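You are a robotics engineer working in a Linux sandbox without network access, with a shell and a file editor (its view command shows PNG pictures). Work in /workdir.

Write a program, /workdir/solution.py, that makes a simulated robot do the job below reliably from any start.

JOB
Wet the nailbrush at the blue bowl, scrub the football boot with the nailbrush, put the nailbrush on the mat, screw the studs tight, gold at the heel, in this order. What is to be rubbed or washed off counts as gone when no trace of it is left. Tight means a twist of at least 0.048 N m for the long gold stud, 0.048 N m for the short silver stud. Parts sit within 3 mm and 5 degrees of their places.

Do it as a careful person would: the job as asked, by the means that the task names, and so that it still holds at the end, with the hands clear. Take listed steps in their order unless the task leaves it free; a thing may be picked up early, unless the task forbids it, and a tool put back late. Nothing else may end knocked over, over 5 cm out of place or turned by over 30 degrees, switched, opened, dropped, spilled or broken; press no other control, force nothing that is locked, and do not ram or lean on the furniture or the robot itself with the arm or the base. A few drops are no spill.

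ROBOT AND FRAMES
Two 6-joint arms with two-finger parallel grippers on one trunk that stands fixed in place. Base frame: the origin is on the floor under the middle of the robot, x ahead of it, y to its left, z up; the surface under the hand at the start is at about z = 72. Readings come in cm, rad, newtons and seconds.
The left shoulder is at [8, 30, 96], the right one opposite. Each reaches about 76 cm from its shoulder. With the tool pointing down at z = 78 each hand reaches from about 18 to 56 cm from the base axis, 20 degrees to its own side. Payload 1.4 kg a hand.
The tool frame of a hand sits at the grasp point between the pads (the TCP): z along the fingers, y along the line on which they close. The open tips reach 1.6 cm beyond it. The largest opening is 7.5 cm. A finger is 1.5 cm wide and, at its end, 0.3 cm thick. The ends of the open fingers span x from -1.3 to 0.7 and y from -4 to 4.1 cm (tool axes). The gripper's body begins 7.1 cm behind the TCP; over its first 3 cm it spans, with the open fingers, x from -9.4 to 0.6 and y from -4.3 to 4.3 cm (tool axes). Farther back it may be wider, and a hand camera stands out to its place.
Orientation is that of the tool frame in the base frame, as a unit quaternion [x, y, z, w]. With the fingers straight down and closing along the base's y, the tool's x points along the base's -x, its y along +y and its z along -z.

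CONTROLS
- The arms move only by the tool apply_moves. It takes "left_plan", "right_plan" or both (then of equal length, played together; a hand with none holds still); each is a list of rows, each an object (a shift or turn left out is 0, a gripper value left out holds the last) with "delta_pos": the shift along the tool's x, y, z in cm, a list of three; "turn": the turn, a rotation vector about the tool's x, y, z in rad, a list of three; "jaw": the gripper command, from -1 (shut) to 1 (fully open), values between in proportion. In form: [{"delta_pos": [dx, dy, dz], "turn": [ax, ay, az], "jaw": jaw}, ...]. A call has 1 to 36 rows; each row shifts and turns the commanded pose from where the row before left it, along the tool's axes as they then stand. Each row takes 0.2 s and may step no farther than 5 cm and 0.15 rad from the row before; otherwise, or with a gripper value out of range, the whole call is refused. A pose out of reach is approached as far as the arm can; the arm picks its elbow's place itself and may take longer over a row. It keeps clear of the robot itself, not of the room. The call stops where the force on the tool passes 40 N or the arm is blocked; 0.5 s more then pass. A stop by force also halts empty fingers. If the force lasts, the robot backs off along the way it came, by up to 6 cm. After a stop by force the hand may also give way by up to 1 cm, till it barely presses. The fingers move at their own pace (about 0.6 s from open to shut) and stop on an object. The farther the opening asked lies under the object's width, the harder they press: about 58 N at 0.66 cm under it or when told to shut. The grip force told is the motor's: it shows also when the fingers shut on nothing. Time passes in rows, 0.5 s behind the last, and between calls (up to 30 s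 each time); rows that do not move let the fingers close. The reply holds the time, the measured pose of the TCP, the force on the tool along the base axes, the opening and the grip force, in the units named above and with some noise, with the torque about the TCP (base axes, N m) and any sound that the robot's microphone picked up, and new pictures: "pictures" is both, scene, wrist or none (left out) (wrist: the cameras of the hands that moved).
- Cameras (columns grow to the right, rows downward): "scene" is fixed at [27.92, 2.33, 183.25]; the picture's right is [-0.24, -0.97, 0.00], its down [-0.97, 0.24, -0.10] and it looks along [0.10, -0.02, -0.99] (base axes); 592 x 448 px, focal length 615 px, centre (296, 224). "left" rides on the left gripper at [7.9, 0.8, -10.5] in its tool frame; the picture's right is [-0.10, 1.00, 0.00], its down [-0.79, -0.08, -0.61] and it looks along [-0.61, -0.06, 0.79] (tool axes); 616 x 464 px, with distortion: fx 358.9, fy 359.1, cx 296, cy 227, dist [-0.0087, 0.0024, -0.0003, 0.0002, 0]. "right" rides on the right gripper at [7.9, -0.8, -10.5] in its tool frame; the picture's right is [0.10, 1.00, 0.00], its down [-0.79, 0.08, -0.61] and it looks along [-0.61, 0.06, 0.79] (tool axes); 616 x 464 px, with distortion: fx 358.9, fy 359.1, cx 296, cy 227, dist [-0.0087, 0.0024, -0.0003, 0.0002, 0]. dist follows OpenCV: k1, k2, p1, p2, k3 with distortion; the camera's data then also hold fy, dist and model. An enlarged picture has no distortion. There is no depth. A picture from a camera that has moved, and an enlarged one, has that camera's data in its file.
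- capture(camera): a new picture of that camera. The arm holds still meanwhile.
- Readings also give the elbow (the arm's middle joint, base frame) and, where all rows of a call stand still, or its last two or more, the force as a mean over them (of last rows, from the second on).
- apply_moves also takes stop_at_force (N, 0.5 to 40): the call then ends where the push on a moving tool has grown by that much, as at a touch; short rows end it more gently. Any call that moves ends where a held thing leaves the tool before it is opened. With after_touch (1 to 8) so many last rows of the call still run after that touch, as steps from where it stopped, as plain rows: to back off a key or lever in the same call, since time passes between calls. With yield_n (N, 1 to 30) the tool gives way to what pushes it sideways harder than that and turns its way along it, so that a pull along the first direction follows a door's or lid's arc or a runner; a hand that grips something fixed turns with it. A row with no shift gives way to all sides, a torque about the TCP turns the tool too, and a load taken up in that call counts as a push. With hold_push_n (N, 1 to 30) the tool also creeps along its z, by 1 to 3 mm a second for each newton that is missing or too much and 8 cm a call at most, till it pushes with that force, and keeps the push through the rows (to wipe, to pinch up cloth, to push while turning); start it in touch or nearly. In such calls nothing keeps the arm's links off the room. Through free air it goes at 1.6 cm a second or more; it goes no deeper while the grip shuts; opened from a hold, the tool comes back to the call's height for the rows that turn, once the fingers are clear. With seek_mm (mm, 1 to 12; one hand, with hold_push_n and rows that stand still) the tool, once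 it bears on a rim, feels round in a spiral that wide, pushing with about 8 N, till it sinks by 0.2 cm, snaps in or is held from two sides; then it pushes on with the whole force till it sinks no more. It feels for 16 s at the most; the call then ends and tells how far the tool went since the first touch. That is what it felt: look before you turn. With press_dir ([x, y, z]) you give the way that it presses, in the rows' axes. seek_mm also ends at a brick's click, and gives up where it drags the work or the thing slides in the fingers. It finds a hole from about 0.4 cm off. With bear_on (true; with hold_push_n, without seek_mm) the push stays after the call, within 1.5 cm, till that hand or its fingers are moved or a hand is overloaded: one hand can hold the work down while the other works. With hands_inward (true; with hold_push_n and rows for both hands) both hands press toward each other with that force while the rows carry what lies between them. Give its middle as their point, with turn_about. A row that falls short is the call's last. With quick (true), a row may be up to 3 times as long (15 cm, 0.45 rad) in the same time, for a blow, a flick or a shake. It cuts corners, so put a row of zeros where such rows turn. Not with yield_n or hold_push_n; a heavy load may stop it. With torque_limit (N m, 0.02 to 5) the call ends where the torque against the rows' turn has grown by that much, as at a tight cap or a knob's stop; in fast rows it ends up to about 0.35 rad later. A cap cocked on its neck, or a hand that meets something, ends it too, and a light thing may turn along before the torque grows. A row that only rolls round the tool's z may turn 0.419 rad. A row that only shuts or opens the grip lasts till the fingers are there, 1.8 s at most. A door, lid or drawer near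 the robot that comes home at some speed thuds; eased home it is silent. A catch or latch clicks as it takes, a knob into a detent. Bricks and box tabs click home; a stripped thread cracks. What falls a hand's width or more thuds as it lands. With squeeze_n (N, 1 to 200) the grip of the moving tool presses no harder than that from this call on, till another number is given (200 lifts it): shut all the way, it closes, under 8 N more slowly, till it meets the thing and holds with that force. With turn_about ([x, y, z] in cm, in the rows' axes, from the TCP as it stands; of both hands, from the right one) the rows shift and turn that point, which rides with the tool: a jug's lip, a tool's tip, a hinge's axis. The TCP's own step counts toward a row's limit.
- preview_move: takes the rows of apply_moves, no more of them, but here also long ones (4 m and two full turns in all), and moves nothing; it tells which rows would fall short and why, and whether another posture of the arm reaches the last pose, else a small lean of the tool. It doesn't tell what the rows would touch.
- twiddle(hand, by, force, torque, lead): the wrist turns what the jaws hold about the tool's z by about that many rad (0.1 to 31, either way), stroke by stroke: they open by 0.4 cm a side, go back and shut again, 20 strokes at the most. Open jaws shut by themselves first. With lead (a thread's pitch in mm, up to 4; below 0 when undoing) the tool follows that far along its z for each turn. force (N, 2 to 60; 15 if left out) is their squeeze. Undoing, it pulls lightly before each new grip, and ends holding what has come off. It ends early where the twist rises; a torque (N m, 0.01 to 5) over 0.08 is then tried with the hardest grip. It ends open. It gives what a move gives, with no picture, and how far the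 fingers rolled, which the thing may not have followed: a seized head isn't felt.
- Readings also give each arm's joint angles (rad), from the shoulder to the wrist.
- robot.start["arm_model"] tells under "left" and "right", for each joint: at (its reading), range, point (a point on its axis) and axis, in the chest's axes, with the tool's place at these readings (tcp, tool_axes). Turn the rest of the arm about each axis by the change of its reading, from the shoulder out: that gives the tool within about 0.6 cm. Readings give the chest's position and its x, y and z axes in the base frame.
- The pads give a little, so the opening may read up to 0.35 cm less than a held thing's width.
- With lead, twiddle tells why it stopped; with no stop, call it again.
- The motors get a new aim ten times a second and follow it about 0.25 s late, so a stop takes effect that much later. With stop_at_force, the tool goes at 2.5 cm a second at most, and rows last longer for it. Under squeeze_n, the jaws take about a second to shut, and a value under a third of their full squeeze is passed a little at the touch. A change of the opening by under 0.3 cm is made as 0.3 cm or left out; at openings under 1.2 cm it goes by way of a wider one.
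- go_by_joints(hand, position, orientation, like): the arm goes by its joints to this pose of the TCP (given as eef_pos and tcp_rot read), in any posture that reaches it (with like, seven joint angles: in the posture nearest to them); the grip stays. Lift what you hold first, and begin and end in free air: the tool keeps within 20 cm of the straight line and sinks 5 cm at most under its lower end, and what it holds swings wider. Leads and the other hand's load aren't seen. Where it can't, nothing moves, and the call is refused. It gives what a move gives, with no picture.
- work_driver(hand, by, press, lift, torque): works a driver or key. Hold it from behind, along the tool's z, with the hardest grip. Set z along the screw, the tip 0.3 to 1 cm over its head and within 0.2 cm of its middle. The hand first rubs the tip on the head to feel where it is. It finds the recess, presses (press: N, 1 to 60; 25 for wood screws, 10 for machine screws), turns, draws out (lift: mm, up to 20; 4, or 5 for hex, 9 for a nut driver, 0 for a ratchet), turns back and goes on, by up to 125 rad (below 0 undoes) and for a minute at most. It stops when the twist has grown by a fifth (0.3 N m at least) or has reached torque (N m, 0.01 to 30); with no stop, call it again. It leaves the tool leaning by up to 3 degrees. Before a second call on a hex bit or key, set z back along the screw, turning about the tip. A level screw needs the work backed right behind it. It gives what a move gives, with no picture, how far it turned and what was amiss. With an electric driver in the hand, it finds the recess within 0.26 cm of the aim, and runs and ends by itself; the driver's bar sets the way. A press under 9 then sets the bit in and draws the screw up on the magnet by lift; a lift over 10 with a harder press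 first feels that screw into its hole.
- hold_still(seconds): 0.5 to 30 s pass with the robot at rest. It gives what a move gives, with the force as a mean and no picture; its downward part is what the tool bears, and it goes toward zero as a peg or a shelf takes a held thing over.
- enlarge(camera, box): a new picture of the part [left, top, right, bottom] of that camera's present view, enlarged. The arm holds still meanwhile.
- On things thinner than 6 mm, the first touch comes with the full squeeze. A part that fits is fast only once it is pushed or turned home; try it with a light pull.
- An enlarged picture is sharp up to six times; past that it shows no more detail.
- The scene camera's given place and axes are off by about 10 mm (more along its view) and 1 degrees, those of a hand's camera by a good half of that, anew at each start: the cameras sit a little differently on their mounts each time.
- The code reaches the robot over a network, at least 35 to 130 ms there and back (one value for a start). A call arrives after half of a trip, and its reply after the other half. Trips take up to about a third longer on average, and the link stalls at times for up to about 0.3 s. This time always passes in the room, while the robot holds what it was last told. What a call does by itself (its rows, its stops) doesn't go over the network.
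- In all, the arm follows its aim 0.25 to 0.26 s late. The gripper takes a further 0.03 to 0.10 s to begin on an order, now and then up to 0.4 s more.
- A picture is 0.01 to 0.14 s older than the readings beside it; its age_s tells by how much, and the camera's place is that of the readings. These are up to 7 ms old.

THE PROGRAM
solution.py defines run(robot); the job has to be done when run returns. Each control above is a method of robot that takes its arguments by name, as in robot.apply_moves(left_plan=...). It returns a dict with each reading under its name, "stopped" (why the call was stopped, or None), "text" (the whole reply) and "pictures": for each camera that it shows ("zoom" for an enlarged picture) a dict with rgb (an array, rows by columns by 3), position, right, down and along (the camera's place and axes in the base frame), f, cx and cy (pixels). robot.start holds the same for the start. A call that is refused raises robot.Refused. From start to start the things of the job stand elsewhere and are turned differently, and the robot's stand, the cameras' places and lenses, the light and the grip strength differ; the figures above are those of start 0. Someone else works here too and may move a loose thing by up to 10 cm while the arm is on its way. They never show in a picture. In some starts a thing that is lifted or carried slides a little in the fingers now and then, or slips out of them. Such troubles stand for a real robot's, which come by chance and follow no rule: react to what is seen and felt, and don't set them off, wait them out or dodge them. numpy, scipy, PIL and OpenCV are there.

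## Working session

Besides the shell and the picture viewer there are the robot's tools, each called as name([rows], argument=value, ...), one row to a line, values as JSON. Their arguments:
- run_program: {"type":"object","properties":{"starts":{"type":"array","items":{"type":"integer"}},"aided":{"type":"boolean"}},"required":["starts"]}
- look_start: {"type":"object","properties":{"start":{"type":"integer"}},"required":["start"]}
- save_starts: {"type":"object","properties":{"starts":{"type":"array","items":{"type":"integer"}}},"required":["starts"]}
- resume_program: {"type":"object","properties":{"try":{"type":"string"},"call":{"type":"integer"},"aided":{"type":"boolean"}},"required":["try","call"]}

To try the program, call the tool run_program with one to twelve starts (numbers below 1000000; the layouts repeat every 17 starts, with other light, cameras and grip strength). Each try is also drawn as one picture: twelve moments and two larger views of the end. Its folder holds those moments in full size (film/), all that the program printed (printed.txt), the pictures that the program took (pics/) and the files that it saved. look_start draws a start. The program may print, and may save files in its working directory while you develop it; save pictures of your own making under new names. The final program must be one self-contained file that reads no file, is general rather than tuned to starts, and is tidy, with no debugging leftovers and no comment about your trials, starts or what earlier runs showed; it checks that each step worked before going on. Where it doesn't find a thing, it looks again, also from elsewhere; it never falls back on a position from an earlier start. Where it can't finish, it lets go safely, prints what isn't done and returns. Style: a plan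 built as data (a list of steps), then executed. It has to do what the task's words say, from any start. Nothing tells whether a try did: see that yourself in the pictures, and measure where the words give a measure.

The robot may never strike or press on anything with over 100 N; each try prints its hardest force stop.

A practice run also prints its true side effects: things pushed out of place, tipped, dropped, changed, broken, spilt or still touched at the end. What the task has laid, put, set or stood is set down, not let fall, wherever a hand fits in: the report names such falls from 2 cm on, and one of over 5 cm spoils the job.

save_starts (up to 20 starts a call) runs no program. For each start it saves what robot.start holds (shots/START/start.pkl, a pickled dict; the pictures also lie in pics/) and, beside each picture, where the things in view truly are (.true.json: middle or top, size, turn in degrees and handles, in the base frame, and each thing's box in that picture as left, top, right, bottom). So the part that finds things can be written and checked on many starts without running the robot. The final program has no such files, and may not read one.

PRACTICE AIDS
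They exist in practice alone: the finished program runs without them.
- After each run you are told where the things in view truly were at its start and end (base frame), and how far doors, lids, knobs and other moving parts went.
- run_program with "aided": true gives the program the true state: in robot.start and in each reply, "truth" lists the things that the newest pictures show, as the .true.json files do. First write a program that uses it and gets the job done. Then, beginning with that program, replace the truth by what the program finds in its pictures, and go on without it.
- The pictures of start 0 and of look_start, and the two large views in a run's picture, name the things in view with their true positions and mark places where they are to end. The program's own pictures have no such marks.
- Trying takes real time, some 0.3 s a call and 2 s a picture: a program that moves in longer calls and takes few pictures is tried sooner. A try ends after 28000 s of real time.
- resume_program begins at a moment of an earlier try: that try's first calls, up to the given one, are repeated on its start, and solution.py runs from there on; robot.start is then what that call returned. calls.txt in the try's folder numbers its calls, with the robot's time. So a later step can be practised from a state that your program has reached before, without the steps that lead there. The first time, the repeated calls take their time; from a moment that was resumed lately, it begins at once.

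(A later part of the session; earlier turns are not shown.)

```bash
cd /workdir; ls; wc -l src/p*.py; cat src/p8_fit.py
```

```text
bak
build.py
full.py
layouts.pkl
lg.sh
lint.py
pics
runs
sheet.py
shots
solution.py
src
start0
studR.pkl
v
   239 src/p1_core.py
   284 src/p2_arm.py
   126 src/p3_boot.py
   263 src/p4_stud.py
   252 src/p5_space.py
   204 src/p6_things.py
   336 src/p7_look.py
   410 src/p7_wash.py
   407 src/p8_fit.py
    78 src/p9_plan.py
  2599 total


# ---------------------------------------------------------------- handling a stud

WASHER_TOP = 0.07                         # above the sole
PITCH = 0.08
GRIP = np.array([0.22, 0.0, 1.32])        # where a leaning hand takes the hexagon, tool frame
ROUND_STUD = 3.1                          # opening that clears the hexagon's corners
# Ways to take a stud, for open and for narrow places: opening, least gap, and grip points with their drawbacks.
TAKES = [(ROUND_STUD, 0.1, [(GRIP, 0.0), ((-0.15, 0, 1.35), 0.1), ((0.33, 0, 1.45), 0.3)]),
         (2.55, -0.1, [(GRIP, 0.6), ((-0.15, 0, 1.35), 0.7), ((-0.5, 0, 1.35), 0.9), ((0.3, 0, 1.48), 1.0), ((-0.3, 0, 1.48), 1.1)])]
STROKE = 122 * DEG
UNFIT = 5.0                               # drawback of a grip that cannot start the thread


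def hand_heading(R):
    return heading(R[..., 1]) - np.pi / 2


def hand_lean(held):
    """Lean of a hand that holds a stud upright."""
    return np.arctan2(-held.axis[..., 0], -held.axis[..., 2])


def holding_axes(held, yaw, tilt=0.0):
    """Tool axes at a heading that hold a stud with its cone tilted forward by an angle."""
    sideways = unit(np.array([0, 1.0, 0]) - held.axis * held.axis[1])
    return spin(UP, yaw) @ spin((0, 1, 0), tilt) @ np.array([np.cross(sideways, held.axis), sideways, held.axis])


def upright(held, tip, yaw):
    """Tool pose at a heading that holds a stud upright with its pin's end at a point."""
    R = holding_axes(held, yaw)
    return tip - R @ held.tip, R


def leaning(point, yaw, lean, grip=GRIP):
    R = attitude(yaw, lean)
    return point - R @ grip, R


def stud_grips(stud, points):
    """Tool poses that take a stud's hexagon between nearly level jaws, each with its drawback."""
    leans = [attitude(0, lean) for lean in np.arange(-35, 51, 5) * DEG]
    for k, across in enumerate(level(np.arange(12) * 30 * DEG) @ stud.R.T):
        if abs(across[2]) < 0.35:
            forward = unit(np.cross(across, UP))
            axes = np.array([forward, across, np.cross(forward, across)]).T
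            for R, (point, drawback) in itertools.product(axes @ leans, points):
                yield (stud.middle - R @ point, R), drawback + 0.5 * (k % 2 == 0)


def arc(pose_at, start, end, step=0.135):
    return [pose_at(yaw) for yaw in np.linspace(start, end, 2 + int(abs(end - start) / step))[1:]]


class Fitter(Washer):
    """Finds the studs, starts them in their sockets and screws them tight, all with the left hand."""

    def __init__(self, robot):
        super().__init__(robot)
        self.tight, self.tried = set(), []

    # -- plans

    def swing(self, point, pose_at, skip=()):
        """The range of headings round a point, a stroke wide at the most, through which the hand turns freely."""
        arm, straight = self.left, heading(point - self.left.base)
        yaws = straight + np.arange(-99, 100, 3) * DEG
        free = self.scene.room(arm, [pose_at(yaw) for yaw in yaws], ROUND_STUD, skip) > 0.02
        labels, count = ndimage.label(free)
        if not count:
            return straight, straight
        low, high = yaws[labels == np.bincount(labels)[1:].argmax() + 1][[0, -1]]
        half = min(STROKE, high - low) / 2
        middle = np.clip(straight, low + half, high - half)
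        return middle - half, middle + half

    def heading_near(self, yaw):
        """The hand's present heading, counted within half a turn of a given one."""
        return yaw + wrap(hand_heading(self.left.pose()[1]) - yaw)

    def above(self, pose, height):
        """A pose higher up, and drawn back as far as the arm's reach asks."""
        arm = self.left
        poses = [(pose[0] + height * (UP - back * level(hand_heading(pose[1]))), pose[1]) for back in (0, 0.3, 0.6, 1.0)]
        return poses[np.minimum(arm.chain.margin(arm.joints(*stack(poses))), 0.04).argmax()]

    def start_drawback(self, socket, held):
        """How badly a grip on a stud serves for starting it in a socket."""
        lean, (x, _, z) = hand_lean(held), held.middle
        if not (24 * DEG < lean < 54 * DEG and abs(held.axis[1]) < 0.3 and -0.65 < x < 0.6 and z < 1.72):
            return UNFIT + abs(wrap(lean - 42 * DEG))
        key = socket, len(self.scene.studs), round(lean / DEG / 2), tuple(np.round([x, z, held.axis[1]], 1))
            seat = self.scene.boot.sockets[socket]
            self.known[key] = np.ptp(self.swing(seat, lambda yaw: upright(held, seat, yaw)))
        return 3 * (STROKE - self.known[key]) + 3 * abs(lean - 43 * DEG) if self.known[key] > 64 * DEG else UNFIT + 0.3

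    def best_take(self, stud, socket):
        """The least drawback at which a stud can be taken, and the pose and opening for it."""
        arm, best = self.left, (np.inf, None, None)
        for opening, gap, points in TAKES:
            poses, drawbacks = zip(*stud_grips(stud, points))
            places, axes = stack(poses)
            room, free = np.full(len(poses), np.inf), np.arange(len(poses))
            for up, width in ((0, opening), (1.2, opening), (2.6, opening), (0, FLATS)):
                if len(free):
                    room[free] = np.minimum(room[free], self.scene.room(arm, [raised(poses[i], up) for i in free], width, (stud,)))
                    free = free[room[free] > gap]
            eyes = places + axes @ arm.mount[0]
            blind = np.mean([np.any([hidden(eyes, stud.middle + up * UP, solid) for solid in self.scene.solids(stud)], 0)
                             for up in (-0.3, 0.1, 0.5)], 0)
            for i in free:
                drawback = drawbacks[i] + 2 * blind[i] + 0.25 / (room[i] + 0.15) + self.start_drawback(socket, stud.seen_from(poses[i]))
                drawback += 0.3 * wrap(hand_heading(axes[i]) - heading(stud.p - arm.base)) ** 2
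                drawback += 0.6 * sum(np.linalg.norm(p - places[i]) < 1.5 and np.trace(R.T @ axes[i]) > 2.85 for p, R in self.tried)
                best = min(best, (drawback, poses[i], opening), key=lambda b: b[0])
            if best[0] < 10:
                break
        return best

    def best_lay(self, socket):
        """Where and how to put the held stud down so that it can be taken better."""
        arm, scene, options = self.left, self.scene, []
        held, cone = arm.held, 109 if arm.held.kind == "gold" else 120
        for tilt, turn in itertools.product((0, 40, -40, 90, -90, cone, -cone), np.arange(-90, 91, 30) * DEG):
            for place in scene.boot.world(list(itertools.product((-21.5, -16, -8.5), range(-18, 19, 6), [BOARD]))):
                stud = held.carried((np.zeros(3), holding_axes(held, heading(place - arm.base) + turn, tilt * DEG)))
                stud.p = stud.p + (place - stud.middle) * [1, 1, 0] + (scene.ground(place) - stud.hull()[:, 2].min()) * UP
                if all(np.linalg.norm(other.p - stud.p) > 4.5 for other in scene.studs):
                    options.append((stud, abs(tilt) / 40 + 0.3 * (scene.ground(place) == scene.table)))
        studs, drawbacks = zip(*options)
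        room = np.min([scene.room(arm, [raised(held.holder(stud), up) for stud in studs], ROUND_STUD) for up in (0, 2.6)], 0)
        drawbacks = np.where(room > 0.05, drawbacks + 0.1 / (abs(room) + 0.05), np.inf)
        tried = [i for i in np.argsort(drawbacks + 0.01 * np.sin(np.arange(len(studs))))[:30] if room[i] > 0.05]
        if not tried:
            raise Trouble("there is no place to put the stud down")
        return studs[min(tried, key=lambda i: 0.3 * drawbacks[i] + self.best_take(studs[i], socket)[0])]

    # -- handling

    def feel_stud(self, span=0.8):
        """Make sure that the stud is still in the hand and see how it sits there; the picture."""
        arm = self.left
        if arm.opening < 0.25:
            arm.held, self.scene.searched = None, False
            raise Trouble("the stud left the hand")
        seen, sketch = self.watch(arm.load(), span)
        if seen.score < 0.4:
            held = arm.held
            turns = [from_vector(np.array(v) * DEG) for v in itertools.product((-20, 0, 20), (-40, -20, 0, 20, 40), (-20, 0, 20))]
            guesses = [held.placed(held.middle - R @ held.R @ held.CENTRE, R @ held.R).carried(arm.pose()) for R in turns]
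            seen = max(seen, best_match(sketch, guesses, 1.0, 10), key=lambda stud: stud.score)
        if seen.score > SEEN:
            arm.held = seen.seen_from(arm.pose())
        return sketch

    def take_stud(self, stud, grip, opening):
        arm, scene = self.left, self.scene
        self.tried.append(grip)
        arm.set_opening(opening)
        scene.travel(arm, raised(grip, 2.6))
        arm.resync()
        arm.relax()
        wanted, seen = stud.seen_from(grip), named_like(self.examine(stud.middle, stud, 1.2), stud)
        if seen.score < SEEN:
            scene.searched = False
            raise Trouble("the stud is not where it was")
        same = np.linalg.norm(seen.middle - stud.middle) < 1.0 and np.linalg.norm(to_vector(seen.R @ stud.R.T)) < 10 * DEG
        stud.p, stud.R, stud.sureness = seen.p, seen.R, 0.0
        if not same:
            return self.rest(stud)
        arm.line(raised(wanted.holder(stud), 0.2), step=0.7)
        for attempt in range(6):
            arm.settle(wanted.holder(stud), wanted.middle, (0.12, 0.025, 0.12), arm.pose()[1], tries=3)
            arm.relax()
            seen = self.watch(stud)[0]
            if seen.score < SEEN or np.linalg.norm(to_vector(seen.R @ stud.R.T)) > 14 * DEG:
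                if attempt:
                    arm.rise(2.6)
                    return self.rest(stud)
                continue
            stud.p, stud.R, stud.sureness = seen.p, seen.R, seen.sureness
            miss = stud.seen_from(arm.pose()).middle - wanted.middle
            if abs(miss[1]) < 0.035 + 0.01 * attempt and np.linalg.norm(miss) < 0.16:
                break
        held = stud.seen_from(arm.pose())
        arm.set_opening(0, rest=9, squeeze_n=6)
        if 1.3 < arm.opening < 2.2:
            scene.studs.remove(stud)
            arm.held = held
            arm.set_opening(0, rest=3, squeeze_n=40)
        else:
            arm.set_opening(opening, rest=4)
        self.debug('taken')
        arm.rise(3, step=0.8)

    def lay_stud(self, place):
        arm = self.left
        self.scene.travel(arm, raised(arm.held.holder(place), 2.6))
        self.feel_stud()
        pose = named_like(arm.held.carried(arm.pose()), place).seen_from(arm.pose()).holder(place)
        arm.line(raised(pose, 0.5), step=0.7)
        arm.line(raised(pose, -0.25), step=0.15, rest=2)
        arm.relax()
        self.scene.studs.append(self.rest(arm.load()))
        arm.held = None
        arm.set_opening(ROUND_STUD, rest=6)
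        arm.rise(2.6, step=0.7)

    def fetch(self, socket):
        """Get a stud of the right kind into the hand in a grip that can start it, by way of other grips if need be."""
        arm, scene = self.left, self.scene
        for _ in range(12):
            if arm.held:
                self.feel_stud()
                if arm.held.kind == KINDS[socket] and self.start_drawback(socket, arm.held) < UNFIT:
                    return
                self.lay_stud(self.best_lay(socket))
            if not scene.searched:
                self.survey()
            if socket in self.screwed:
                return
            takes = [(*self.best_take(stud, socket), stud) for stud in scene.studs
                     if stud.kind == KINDS[socket] and stud not in self.screwed.values()]
            _, grip, opening, stud = min(takes, key=lambda take: take[0] - 20 * (take[3].p[2] > scene.boot.p[2]), default=[None] * 4)
            if grip is None:
                scene.searched = False
                raise Trouble(f"no {KINDS[socket]} stud can be taken")
            self.take_stud(stud, grip, opening)
        raise Trouble("the stud cannot be brought upright")

    # -- screwing

    def find_seat(self, socket, sketch, near, span=0.3):
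        """The middle of a socket's washer in a picture, and how well it was seen."""
        shifts = np.arange(-span, span + 0.01, 0.1)
        washer = search(Rings(near, WASHER), [sketch], shifts, loose=(0.6, 0.003), reach=0.07)
        return washer.p, washer.score

    def occupied(self, socket, seat):
        """Whether a stud that was lost stands in a socket already; if so, count it as started."""
        if socket not in self.seats:
            return False
        sketch = self.close_up(seat + UP, 5)
        sketch.view.solids.append(self.left.load().solid())
        stud = best_match(sketch, [Stud(KINDS[socket], seat + 0.45 * UP, spin(UP, yaw * DEG)) for yaw in (0, 15, 30, 45)], 0.4, 3)
        self.debug('occupied %.2f %s' % (stud.score, stands_at(stud, seat)))
        if stud.score > SURE and stands_at(stud, seat):
            self.screwed[socket] = stud
            self.scene.studs = [known for known in self.scene.studs if np.linalg.norm(known.p - stud.p) > 1.5] + [stud]
        return socket in self.screwed

    def start_thread(self, socket):
        """Set the held stud on a socket and turn it till its thread has caught."""
        arm, scene = self.left, self.scene
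        seat = self.seats.get(socket, scene.boot.sockets[socket] + WASHER_TOP * UP)
        high = self.swing(seat, lambda yaw: upright(arm.held, seat, yaw))[1]
        scene.travel(arm, self.above(upright(arm.held, seat, high), 4))
        arm.resync()
        arm.relax()
        self.feel_stud()
        if self.occupied(socket, seat):
            return
        found, score = self.find_seat(socket, self.close_up(seat, 3.5), seat)
        if score < 0.28:
            found, score = self.find_seat(socket, self.close_up(seat, 6), seat, 1.2)
        if score < 0.22:
            self.seats.pop(socket, None)
            raise Trouble("the socket was not made out")
        self.seats[socket] = seat = found
        for offset in (0, 0, 0.14, -0.14, 0.28, -0.28):
            if self.start_drawback(socket, arm.held) >= UNFIT:
                raise Trouble("the stud has slid in the fingers")
            high = self.swing(seat, lambda yaw: upright(arm.held, seat, yaw))[1]
            arm.follow(arc(lambda yaw: upright(arm.held, seat + 0.9 * UP, yaw), self.heading_near(high), high), rest=0)
            arm.line(upright(arm.held, seat + 0.35 * UP, high), step=0.7)
            for attempt in range(5):
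                arm.relax()
                sketch = self.feel_stud(0.4)
                sketch.view.solids.append(arm.load().solid())
                (found, score), side = self.find_seat(socket, sketch, seat), unit(np.cross(seat - sketch.view.p, UP))
                if score > 0.25 and abs((found - seat) @ side) < 0.3:
                    seat = seat + 0.8 * side * ((found - seat) @ side)
                aim = seat + offset * np.cross(UP, side)
                if np.linalg.norm((arm.load().tip - aim)[:2]) < 0.06 + 0.01 * attempt:
                    break
                arm.settle(upright(arm.held, aim + 0.28 * UP, high), arm.held.tip, (0.04, 0.04, 0.15), tries=4)
            if self.first_turn(socket, aim, high):
                return
        arm.rise(3)
        raise Trouble("the thread did not catch")

    def first_turn(self, socket, aim, high):
        """Press the stud down, turn it and pull lightly. Unless it then comes up, let go of it and say so."""
        arm, caught = self.left, True
        low = self.swing(aim, lambda yaw: upright(arm.held, aim - 0.2 * UP, yaw))[0]
        poses = [upright(arm.held, aim - depth * UP, high) for depth in (-0.05, 0.1, 0.25, 0.4, 0.4)]
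        aims = arm.aims(arm.joints(*stack(poses + arc(lambda yaw: upright(arm.held, aim - 0.35 * UP, yaw), high, low, 0.1))))
        try:
            arm.send(aims + aims[-1:])
            self.debug('first turn %.0f %.0f' % (high / DEG, low / DEG))
            pressed = min(arm.load().tip[2], aim[2] + 0.1)
            for _ in range(2):
                arm.rise(0.7, step=0.2)
                self.debug('pulled')
            self.feel_stud()
            caught = arm.load().tip[2] < pressed + 0.55
        finally:
            if caught and arm.held:
                self.screwed[socket], arm.held = arm.load(), None
                self.scene.studs.append(self.screwed[socket])
                arm.relax()
                arm.set_opening(ROUND_STUD, rest=3)
                arm.rise(2.6, step=0.7)
        return caught

    def follow_stud(self, socket, span=0.5):
        """See how far a started stud has come, and how it is turned."""
        stud = self.screwed[socket]
        stud.R = spin(UP, heading(stud.R[:, 0]))
        seen = self.watch(stud, span, (0, -20, 20))[0]
        if seen.score < SEEN or seen.tilt > 8 * DEG or np.linalg.norm(seen.p - stud.p) > span + 0.4:
            return False
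        stud.p, stud.R = seen.p, spin(UP, heading(seen.R[:, 0]))
        return True

    def run_down(self, socket):
        """Turn a started stud stroke by stroke till it stands so fast that it forces the jaws apart."""
        arm, stud, seat = self.left, self.screwed[socket], self.seats[socket]
        swings = [(lean, *self.swing(seat, lambda yaw: leaning(seat + 0.6 * UP, yaw, lean), (stud,)))
                  for lean in np.array([50, 45, 40, 35, 53]) * DEG]
        lean, low, high = max(swings, key=lambda s: round(s[2] - s[1], 1))
        if high - low < 62 * DEG:
            raise Trouble("the hand has no room to turn the stud")

        def at(yaw, up=0.0):
            return leaning(np.r_[stud.p[:2], max(stud.middle[2], seat[2] + 0.6) + up], yaw, lean)

        def start():
            return high - (high + 2 * DEG - heading(stud.R[:, 0])) % (60 * DEG) + 2 * DEG

        def take(look):
            arm.follow(arc(lambda yaw: at(yaw, 0.2), self.heading_near(low), start()), rest=int(look))
            if look and self.follow_stud(socket):
                arm.follow(arc(lambda yaw: at(yaw, 0.1), self.heading_near(low), start()), rest=0)
            arm.follow([at(start())] * 7, rest=0, jaws=[arm.jaw] + [-1.0] * 6, squeeze_n=25)
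            self.debug('shut')
            return arm.opening

        def turn(end, step, **options):
            try:
                arm.follow(arc(at, start(), end, step), **options)
                self.debug('turned')
                return arm.opening
            finally:
                stud.R = spin(UP, hand_heading(arm.pose()[1]))
                arm.jaw = 2 * ROUND_STUD / FULL_OPENING - 1
                arm.relax(2)

        def strokes(count):
            """Whether that many strokes go without a rise of the twist."""
            askew = False
            try:
                for stroke in range(count):
                    askew = abs(take(stroke % 4 == 0 or askew) - FLATS + 0.08) > 0.08
                    stud.p = stud.p - PITCH * (start() - low) / (2 * np.pi) * UP
                    turn(low, 0.135, torque_limit=0.15)
            except Stopped:
                return False
            return True

        seated, spun = None, False
        for turns in (6.5, 2, 2, 6.5, 2, 2):
            self.scene.travel(arm, self.above(at(start()), 2.6))
            arm.resync()
            if not self.follow_stud(socket, 0.9):
                arm.line(self.above(at(low + 10 * DEG), 2.6))
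                if not self.follow_stud(socket, 0.9):
                    del self.screwed[socket]
                    self.scene.searched = False
                    raise Trouble("the stud does not stand in its socket")
            seated = seated or max(seat[2] + 0.25, stud.p[2] - 0.25)
            if spun and stud.p[2] > seated + 0.1:
                del self.screwed[socket]
                raise Trouble("the stud turns without going down")
            arm.line(self.above(at(start()), 2.6))
            arm.line(at(start(), 0.2), step=0.7)
            if stud.p[2] < seated:
                shut = take(True)
                if turn(start() - 27 * DEG, 0.05, rest=2) > shut + 0.1 and shut > FLATS - 0.2:
                    self.tight.add(socket)
                    return arm.rise(3, step=0.7)
            spun = strokes(round(turns * 6 / (np.degrees(high - low) // 60))) and turns > 6
            arm.back_off()
        raise Trouble("the stud does not get tight")

    def screw_in(self, socket):
        if socket not in self.screwed:
            self.fetch(socket)
        if socket not in self.screwed:
            self.start_thread(socket)
        if self.left.held:
            self.lay_stud(self.best_lay(socket))
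        if socket not in self.tight:
            self.run_down(socket)
```

```bash
cd /workdir; cat src/p1_core.py src/p2_arm.py
```

```text
import collections
import copy
import heapq
import itertools

import cv2
import numpy as np
from scipy import ndimage
from scipy.linalg import block_diag
from scipy.optimize import least_squares
from scipy.spatial.transform import Rotation
from scipy.special import ndtr

UP = np.array([0.0, 0.0, 1.0])
DEG = np.pi / 180


class Trouble(Exception):
    """A step could not be done."""


class Stopped(Trouble):
    """The robot ended a move early."""


# ---------------------------------------------------------------- geometry

def unit(v):
    v = np.asarray(v, float)
    return v / np.linalg.norm(v, axis=-1, keepdims=True)


def wrap(angle, period=2 * np.pi):
    return (angle + period / 2) % period - period / 2


def spin(axis, angle):
    """Rotation matrices about one unit axis, for one angle or an array of them."""
    x, y, z = axis
    k = np.array([[0, -z, y], [z, 0, -x], [-y, x, 0]], float)
    a = np.asarray(angle, float)[..., None, None]
    return np.eye(3) + np.sin(a) * k + (1 - np.cos(a)) * (k @ k)


def from_vector(v):
    return Rotation.from_rotvec(v).as_matrix()


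def to_vector(R):
    return Rotation.from_matrix(R).as_rotvec()


def attitude(yaw, lean):
    """Tool axes with a level closing line; lean > 0 points the fingers toward yaw, camera underneath."""
    return spin(UP, yaw) @ spin((0, -1, 0), lean) @ np.diag([-1.0, 1.0, -1.0])


def heading(v):
    return np.arctan2(v[..., 1], v[..., 0])


def level(yaw):
    yaw = np.asarray(yaw, float)
    return np.stack([np.cos(yaw), np.sin(yaw), 0 * yaw], -1)


def between(a, b, step=4.0, turn=0.13, about=(0, 0, 0)):
    """Poses after a up to b; the tool point `about` goes in a straight line."""
    (p0, R0), (p1, R1) = a, b
    s0, s1 = p0 + R0 @ about, p1 + R1 @ about
    v = to_vector(R0.T @ R1)
    n = max(1, int(np.ceil(max(np.linalg.norm(s1 - s0) / step, np.linalg.norm(v) / turn))))
    t = np.arange(1, n + 1)[:, None] / n
    R = R0 @ from_vector(t * v)
    return list(zip(s0 + t * (s1 - s0) - R @ about, R))


def stack(poses):
    return np.array([p for p, _ in poses]), np.array([R for _, R in poses])


def hidden(points, eye, solid):
    """Which points a convex solid (plane normals, offsets) hides from the eye."""
    normals, offsets = solid
    outside, rate = points @ normals.T - offsets, (eye - points) @ normals.T
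    t = -outside / np.where(abs(rate) < 1e-9, 1e-9, rate)
    return np.where(rate < 0, t, 0).max(1).clip(0) < np.where(rate >= 0, t, 1).min(1).clip(None, 1)


def block(pose, low, high):
    """A box as a convex solid."""
    normals = np.vstack([pose[1].T, -pose[1].T])
    return normals, normals @ pose[0] + np.r_[high, -np.asarray(low)]


def solid_distance(points, solids):
    """About how far points lie outside the nearest of some convex solids."""
    return np.min([((points @ normals.T - offsets) / np.linalg.norm(normals, axis=1)).max(-1) for normals, offsets in solids], 0)


def crossing(eyes, places):
    """The point nearest to the lines of sight from some eyes to some places, and near the places."""
    across = [np.eye(3) - 0.999 * np.outer(ray, ray) for ray in unit(np.subtract(places, eyes))]
    return np.linalg.solve(sum(across), sum(a @ place for a, place in zip(across, places)))


# ---------------------------------------------------------------- cameras

class View:
    """A picture with the pose and lens of its camera, and the solids that hide parts of it."""

    def __init__(self, picture, pose=None, solids=()):
        self.rgb, self.solids = picture["rgb"], list(solids)
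        self.focal = np.array([picture["f"], picture.get("fy", picture["f"])])
        self.centre = np.array([picture["cx"], picture["cy"]])
        self.dist = np.array(picture.get("dist", np.zeros(5)), float)
        u, _, vt = np.linalg.svd(np.array([picture[k] for k in ("right", "down", "along")], float).T)
        self.p, self.R = pose or (np.array(picture["position"], float), u @ vt)
        self.size = np.array(self.rgb.shape[1::-1])

    def _bend(self, xy):
        r2 = np.minimum((xy ** 2).sum(-1, keepdims=True), 2.0)
        return 1 + self.dist[0] * r2 + self.dist[1] * r2 ** 2

    def pixels(self, points):
        d = (np.asarray(points, float) - self.p) @ self.R
        xy = d[..., :2] / np.maximum(d[..., 2:], 0.1)
        return xy * self._bend(xy) * self.focal + self.centre

    def slopes(self, pixels):
        xy = (np.asarray(pixels, float) - self.centre) / self.focal
        return xy / self._bend(xy)

    def rays(self, pixels):
        xy = self.slopes(pixels)
        return unit(np.concatenate([xy, np.ones_like(xy[..., :1])], -1)) @ self.R.T

    def on_plane(self, pixels, z):
        d = self.rays(pixels)
        return self.p + d * (z - self.p[2]) / np.minimum(d[..., 2:], -1e-3)

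    def inside(self, pixels, border=0):
        return ((pixels >= border) & (pixels <= self.size - 1 - border)).all(-1)

    def shows(self, points, solids=()):
        keep = self.inside(self.pixels(points), 3) & ((points - self.p) @ self.R[:, 2] > 1)
        for solid in (*self.solids, *solids):
            keep[keep] = ~hidden(points[keep], self.p, solid)
        return keep

    def colours(self, points, grain):
        """Colours at a sheet of points that lie `grain` cm apart."""
        blur = np.clip(0.4 * grain * self.focal[0] / np.linalg.norm(points.mean((0, 1)) - self.p), 0.5, 2.5)
        at = self.pixels(points).astype(np.float32)
        return cv2.remap(cv2.GaussianBlur(self.rgb.astype(np.float32), (0, 0), blur), at[..., 0], at[..., 1],
                         cv2.INTER_LINEAR, borderMode=cv2.BORDER_REPLICATE)

    def scale(self, point):
        """Pixels per cm at a point."""
        return self.focal[0] / ((point - self.p) @ self.R[:, 2])


# ---------------------------------------------------------------- arm kinematics

class Chain:
    """Nominal kinematics: a swivel, three parallel joints and a two-axis wrist."""

    def __init__(self, model, chest):
        self.index = [i for i, (lo, hi) in enumerate(model["range"]) if hi > lo]
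        self.home = np.array(model["at"])[self.index]
        self.range = np.array(model["range"])[self.index]
        self.points = np.array(model["point"])[self.index] + chest
        self.axes = unit(np.array(model["axis"])[self.index])
        self.tcp = np.array(model["tcp"]) + chest
        u, _, vt = np.linalg.svd(np.array(model["tool_axes"]).T)
        self.tool = u @ vt
        P, A = self.points, self.axes
        self.wrist = P[4] + A[4] * ((P[5] - P[4]) @ A[4])
        self.out = np.cross(A[1], UP)

    def forward(self, q):
        """TCP, tool axes, joint points and joint axes; q may hold many postures."""
        q = np.asarray(q, float)
        R, t = np.eye(3), np.zeros(3)
        points, axes = [], []
        for i, (point, axis) in enumerate(zip(self.points, self.axes)):
            place = R @ point + t
            R = R @ spin(axis, q[..., i] - self.home[i])
            t = place - R @ point
            points.append(place + 0 * t)
            axes.append(R @ axis)
        return R @ self.tcp + t, R @ self.tool, np.stack(points, -2), np.stack(axes, -2)

    def jacobian(self, q, about=(0, 0, 0)):
        p, R, points, axes = self.forward(q)
        return np.vstack([np.cross(axes, p + R @ about - points).T, axes.T])

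    def inverse(self, p, R):
        """Joint angles with the elbow up; NaN where the pose is out of reach."""
        P, A = self.points, self.axes

        def flat(v):
            return v @ self.out + 1j * v[..., 2]

        def swept(axis, a, b):
            return np.arctan2(np.cross(a, b) @ axis, (a * b).sum(-1) - (a @ axis) * (b @ axis))

        wrist = p + R @ (self.tool.T @ (self.wrist - self.tcp))
        swivel = swept(A[0], self.wrist - P[0], wrist - P[0])
        back = spin(A[0], -swivel)
        rest = back @ R @ self.tool.T
        roll_axis = rest @ A[5]
        side = np.cross(A[4], A[5]) @ A[1]
        yaw = (np.arcsin(np.clip(roll_axis @ A[1], -1, 1)) - np.arcsin(A[5] @ A[1])) * np.sign(side)
        yawed = spin(A[4], yaw)
        pitch = swept(A[1], yawed @ A[5], roll_axis)
        pitched = spin(A[1], pitch)
        roll = swept(A[5], A[4], np.swapaxes(pitched @ yawed, -1, -2) @ rest @ A[4])
        wrist = (back @ (wrist - P[0])[..., None])[..., 0] + P[0]
        span = flat(wrist - pitched @ (self.wrist - P[3]) - P[1])
        upper, fore = flat(P[2] - P[1]), flat(P[3] - P[2])
        cosine = (abs(span) ** 2 - abs(upper) ** 2 - abs(fore) ** 2) / (2 * abs(upper) * abs(fore))
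        fold = np.where(abs(cosine) < 1, np.arccos(np.clip(cosine, -1, 1)), np.nan)
        elbow = fold + np.angle(fore / upper)
        shoulder = np.angle((upper + fore * np.exp(-1j * elbow)) * np.conj(span))
        return self.home + np.stack([swivel, shoulder, elbow, wrap(pitch - shoulder - elbow), yaw, roll], -1)

    def margin(self, q):
        """How far (rad) a posture is from the joints' ends and from the stretched elbow."""
        P = self.points
        straight = self.home[2] - np.arccos(unit(P[2] - P[1]) @ unit(P[3] - P[2]))
        room = np.minimum(q - self.range[:, 0], self.range[:, 1] - q) - [0, 0, 0, 0, 0.15, 0]
        return np.nan_to_num(np.minimum(room.min(-1), (q[..., 2] - straight - 0.3) / 4), nan=-1.0)

    def shoulder_load(self, q):
        """Rough gravity torque (N m) at the shoulder."""
        _, _, P, A = self.forward(q)
        lever = ((P - P[..., 1:2, :]) * np.cross(A[..., 1:2, :], UP)).sum(-1)
        return 0.098 * (1.1 * lever[..., 2] + 0.5 * lever[..., 3] + 1.4 * lever[..., 5])


# ---------------------------------------------------------------- one soft arm with its camera

TIP = np.array([0.55, 0.0, 1.5])          # fingertip corner that the hand camera sees, tool frame
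TIP_HALF = 0.13                           # from the pad to the middle of that corner
FULL_OPENING = 7.5
BACKLASH = np.array([0.17, 0.06, 0.04, 0.04, 0.1, 0.08]) * DEG
STICKING = np.array([2.2, 3.0, 3.0, 3.0, 2.5, 2.5]) * 1e-3
GIVE = 1 / np.array([80, 80, 80, 15, 10, 10])      # rad per N m
# Unknowns of the calibration: joint zeros, foot shift, camera shift, camera turn, sag, backlash.
SPREAD = np.r_[[0.04] * 6, [2.0] * 3, [0.8] * 3, [0.012] * 3, 0.0005, [0.0008] * 6]


def hand_solids(pose, opening):
    """The palm and the fingers as convex solids, for what they hide from a camera."""
    solids = [block(pose, (-9.6, -6, -12), (0.8, 6, -5.0))]
    for side in (-1, 1):
        normals = np.array([[0, -side, 0], [0, side, 0.42], [0, 0, 1], [1, 0, 0.03], [-1, 0, 0.7], [0, 0, -1]])
        offsets = np.array([0.03 - opening / 2, opening / 2 + 1.1, 1.68, 0.72, 2.1, 5.1])
        normals = normals @ pose[1].T
        solids.append((normals, offsets + normals @ pose[0]))
    return solids


def wrist_solids(pose):
    return [block(pose, (-9.6, -5, -19), (1, 5, -9)), block(pose, (0, -2.5, -14), (10, 2.5, -9))]


class Arm:
    """Moves the true fingertips through true poses, in spite of friction and wrong joint zeros."""

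    def __init__(self, robot, side):
        self.robot, self.side = robot, side
        start = robot.start
        self.chain = Chain(start["arm_model"][side], np.array(start["chest position"]))
        self.base = self.chain.points[0]
        self.error = np.zeros(len(SPREAD))
        self.friction = np.array([[5.0, 2.4, 18.0, 13.0, 11.0, 11.0], [5.0, 2.2, 14.0, 13.0, 11.0, 11.0]]) * 1e-3
        self.sense = np.zeros(6)
        self.sightings = []
        self.tips = self.held = None
        self.jaw, self.astray = 1.0, False
        self.q = self.chain.home
        self._read(start)
        self.aim = self.q.copy()
        view = View(start["pictures"][side])
        p, R = self.chain.forward(self.q)[:2]
        self.mount = R.T @ (view.p - p), R.T @ view.R
        self.lens = view
        self.brightest = np.zeros(view.rgb.shape[:2], np.uint8)

    # -- model

    def _read(self, reply):
        self.reply = reply
        q = np.array(reply[self.side + "_joint angles"])[self.chain.index]
        J = self.chain.jacobian(q)[:3]
        miss = np.array(reply[self.side + "_eef_pos"]) - self.chain.forward(q)[0]
        q = q + J.T @ np.linalg.solve(J @ J.T + 500 * np.eye(3), miss)
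        self.moved, self.q = q - self.q, q
        self.opening = reply[self.side + "_opening"]
        self.force = np.array(reply.get(self.side + "_mean force", reply[self.side + "_contact_force"]))
        return reply

    def _bias(self, q, sense, error):
        bias = error[:6] - (BACKLASH + error[16:]) * sense + 0 * q
        bias[..., 1] += error[15] * (self.chain.shoulder_load(q) - 8)
        return bias

    def pose_at(self, q, sense=0.0, error=None):
        error = self.error if error is None else error
        p, R = self.chain.forward(q + self._bias(q, sense, error))[:2]
        return p + error[6:9], R

    def pose(self):
        return self.pose_at(self.q, self.sense)

    def joints(self, p, R):
        """Motor angles that put the true tool at a pose (backlash aside)."""
        q = self.chain.inverse(p - self.error[6:9], R)
        return q - self._bias(q, 0.0, self.error)

    def camera(self, pose=None, error=None):
        """Pose of the hand camera for a pose of the tool; in the tool's own frame without one."""
        error = self.error if error is None else error
        p, R = pose or (np.zeros(3), np.eye(3))
        return p + R @ (self.mount[0] + error[9:12]), R @ self.mount[1] @ from_vector(error[12:15])

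    def calibrate(self):
        """Fit the arm's and the camera's errors to all landmarks seen so far and to the fingertips."""
        seen = self.sightings[-24:] + self.sightings[:-24][:12]
        q, sense = np.array([s[0] for s in seen]), np.array([s[1] for s in seen])

        def slopes(points, p, R):
            d = (points - p) @ R
            return (d[:, :2] / d[:, 2:]).ravel()

        whiten = []
        for (_, _, points, _, noise), p, R in zip(seen, *self.camera(self.pose_at(q, sense))):
            here = slopes(points, p, R)
            play = [slopes(points, p + d, R) - here for d in 0.035 * np.eye(3)]
            play += [slopes(points, p, from_vector(d) @ R) - here for d in 0.0015 * np.eye(3)]
            spread = np.array(play).T @ np.array(play) + noise ** 2 * np.eye(len(here))
            whiten.append(np.linalg.inv(np.linalg.cholesky(spread)))
        tips = TIP + np.outer([-1, 1], [0, FULL_OPENING / 2 + TIP_HALF, 0])

        def misfit(x):
            error = x * SPREAD
            cameras = zip(*self.camera(self.pose_at(q, sense, error), error))
            parts = [w @ (slopes(s[2], *c) - s[3].ravel()) for w, s, c in zip(whiten, seen, cameras)]
            if self.tips is not None:
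                parts.append((slopes(tips, *self.camera(None, error)) - self.tips.ravel()) / 0.0005)
            return np.concatenate(parts + [x])

        fit = least_squares(misfit, self.error / SPREAD, loss="soft_l1", f_scale=2.5, max_nfev=15)
        self.error = fit.x * SPREAD
        return float(np.sqrt(np.mean(fit.fun ** 2)))

    # -- pictures

    def view(self, picture):
        return View(picture, self.camera(self.pose()), hand_solids(self.pose(), self.opening))

    def solids(self, pad=0.0):
        """The hand and the links as convex solids."""
        joints = self.chain.forward(self.q + self.error[:6])[2] + self.error[6:9]
        solids = hand_solids(self.pose(), self.opening) + wrist_solids(self.pose())
        for a, b in zip(joints[1:4], joints[2:5]):
            R = Rotation.align_vectors([unit(b - a)], [UP])[0].as_matrix()
            solids.append(block((a, R), (-4, -4, -3), (4, 4, np.linalg.norm(b - a) + 3)))
        return [(normals, offsets + pad) for normals, offsets in solids]

    def in_view(self, points):
        """Which points of the tool frame the hand camera shows, with room to spare."""
        self.lens.p, self.lens.R = self.camera()
        rows, columns = np.mgrid[:self.lens.size[1]:8, :self.lens.size[0]:8]
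        far = self.lens.p + 30 * self.lens.rays(np.stack([columns.ravel(), rows.ravel()], -1))
        solids = hand_solids((np.zeros(3), np.eye(3)), self.opening) + ([self.held.solid()] if self.held else [])
        free = ndimage.binary_erosion(self.lens.shows(far, solids).reshape(rows.shape), iterations=2)
        at = np.clip(np.round(self.lens.pixels(points) / 8).astype(int), 0, np.array(free.shape[::-1]) - 1)
        return free[at[..., 1], at[..., 0]]

    def look(self):
        view = self.view(self.robot.capture(camera=self.side)["pictures"][self.side])
        if self.opening > FULL_OPENING - 0.1:
            self.brightest = np.maximum(self.brightest, view.rgb.max(2))
        if self.held:
            view.solids.append(self.load().solid())
        return view

    def load(self):
        return self.held.carried(self.pose())

    def zoom(self, point, width):
        """An enlarged picture about `width` cm wide around a point."""
        self.lens.p, self.lens.R = self.camera(self.pose())
        size = self.lens.size
        half = size / 2 * np.clip(width * self.lens.scale(point) / size[0], 1 / 6, 1.0)
        middle = np.clip(self.lens.pixels(point), half, size - half)
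        box = [float(v) for v in np.r_[middle - half, middle + half]]
        return self.view(self.robot.enlarge(camera=self.side, box=box)["pictures"]["zoom"])

    # -- motion

    def _drag(self, q, sense):
        """How far the aim has to lead each joint to keep it moving."""
        drag = np.where(sense < 0, self.friction[0], self.friction[1]) * sense
        drag[..., 1] *= np.maximum(self.chain.shoulder_load(q), 3.0)
        return drag

    def _rows(self, aims, jaws):
        rows, last = [], self.chain.forward(self.aim)[:2]
        for pose, jaw in zip(zip(*self.chain.forward(np.array(aims))[:2]), jaws):
            for p, R in between(last, pose, 4.9, 0.148):
                rows.append({"delta_pos": (last[1].T @ (p - last[0])).tolist(),
                             "turn": to_vector(last[1].T @ R).tolist(), "jaw": float(jaw)})
                last = p, R
        return rows

    def send(self, aims, jaws=None, **options):
        """Play motor aims, one to a row."""
        jaws = [self.jaw] * len(aims) if jaws is None else jaws
        rows = self._rows(aims, jaws)
        for first in range(0, len(rows), 36):
            reply = self._read(self.robot.apply_moves(**{self.side + "_plan": rows[first:first + 36]}, **options))
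            if reply["stopped"]:
                self.aim, self.jaw, self.astray = self.q.copy(), jaws[-1], True
                raise Stopped(reply["stopped"])
        self.aim, self.jaw = np.array(aims[-1]), jaws[-1]
        ahead = (self.aim - self.q) / (0.6 * self._drag(self.q, np.ones(6)))
        self.sense = np.where(abs(self.moved) > 0.001, np.clip(ahead, -1, 1), self.sense)

    def aims(self, path):
        """Motor aims that lead the joints through a row of postures."""
        if not (self.chain.margin(path) > -0.02).all():
            raise Trouble(f"the {self.side} arm cannot reach there")
        lash = BACKLASH + self.error[16:]
        sense, last, aims = self.sense, self.q - lash * self.sense, []
        for q in path:
            sense = np.clip(sense + (q - last) / 0.002, -1, 1)
            aims.append(q + lash * sense + self._drag(q, sense))
            last = q
        return list(np.clip(aims, self.chain.range[:, 0] + 0.003, self.chain.range[:, 1] - 0.003))

    def follow(self, poses, rest=1, jaws=None, **options):
        aims = self.aims(self.joints(*stack(poses)))
        self.send(aims + aims[-1:] * rest, jaws and list(jaws) + jaws[-1:] * rest, **options)

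    def push(self, poses, forces, about):
        """Go through poses while the tool point `about` pushes with a force (N) at each."""
        path = self.joints(*stack(poses))
        give = [GIVE * (force @ self.chain.jacobian(q, about)[:3]) / 100 for q, force in zip(path, forces)]
        self.send(list(np.clip(np.add(self.aims(path), give), *(self.chain.range + [0.003, -0.003]).T)))

    def line(self, pose, step=4.0, turn=0.13, about=(0, 0, 0), **options):
        self.follow(between(self.pose(), pose, step, turn, about), **options)

    def set_opening(self, width, rest=2, **options):
        self.jaw = float(np.clip(2 * width / FULL_OPENING - 1, -1, 1))
        self.send([self.aim] * rest, **options)

    def rise(self, height, step=1.2):
        """Go up, or where the arm cannot, as nearly up as it can."""
        p, R = self.pose()
        inward = unit((self.base - p) * [1, 1, 0])
        for way in (UP, UP + 0.5 * inward, UP - 0.5 * inward, UP - R[:, 2], UP + inward, UP - inward, 0.5 * UP):
            poses = between((p, R), (p + height * way, R), step)
            if (self.chain.margin(self.joints(*stack(poses))) > -0.02).all():
                return self.follow(poses)

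    def resync(self):
        """Make the robot's aim and the one kept here the same again; in free air only."""
        self.aim = np.clip(self.q, self.chain.range[:, 0] + 0.01, self.chain.range[:, 1] - 0.01)
        p, R = self.chain.forward(self.aim)[:2]
        like = np.zeros(7)
        like[self.chain.index] = self.aim
        self._read(self.robot.go_by_joints(hand=self.side, position=p.tolist(), like=like.tolist(),
                                           orientation=Rotation.from_matrix(R).as_quat().tolist()))
        self.astray = False

    def back_off(self):
        """Get free after a stop: a little up, then in step with the robot again."""
        self.rise(3)
        self.resync()

    def nudge(self, miss, about, weight):
        """A small correction by as few joints as will do, since each of them sticks and slips."""
        A, b = weight @ self.chain.jacobian(self.q, about), weight @ miss
        best = (b @ b * 0.8, np.zeros(6))
        doubt = STICKING + 0.5 * BACKLASH
        for used in itertools.product((False, True), repeat=6):
            used, step = np.array(used), np.zeros(6)
            if used.any():
                B = A[:, used]
                step[used] = np.linalg.solve(B.T @ B + 2 * np.eye(used.sum()), B.T @ b)
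                cost = ((A @ step - b) ** 2).sum() + 0.3 * ((B * doubt[used]) ** 2).sum()
                best = min(best, (cost, step), key=lambda c: c[0])
        step = best[1]
        if not step.any():
            return False
        sense = np.where(step != 0, np.sign(step), self.sense)
        lead = self._drag(self.q, sense)
        stuck = (sense * (self.aim - self.q) > 0.6 * abs(lead)) & (abs(self.moved) < 0.0007)
        lead = np.where(stuck, sense * np.maximum(abs(lead), abs(self.aim - self.q)), lead)
        step = step + (BACKLASH + self.error[16:]) * (sense - self.sense)
        self.send([self.q + np.where(step != 0, step + lead, 0.2 * lead)] * 2)
        return True

    def relax(self, rest=1, **options):
        """Take the lead off the joints, so that they do not creep on."""
        self.send([self.q + 0.2 * self._drag(self.q, self.sense)] * rest, **options)

    def settle(self, pose, about=(0, 0, 0), within=(0.1, 0.1, 0.1), axes=np.eye(3), tries=6):
        """Bring the tool point `about` to its place in a pose, within tolerances along the given axes."""
        weight = np.zeros((6, 6))
        weight[:3, :3], weight[3:, 3:] = (axes * (0.1 / np.array(within))).T, np.diag([2.5, 2.5, 2.0])
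        for attempt in range(tries + 1):
            p, R = self.pose()
            miss = np.r_[pose[0] - p + (pose[1] - R) @ about, to_vector(pose[1] @ R.T)]
            if abs(weight @ miss).max() < 0.1:
                return True
            if attempt == tries or not self.nudge(miss, about, weight):
                return False
```

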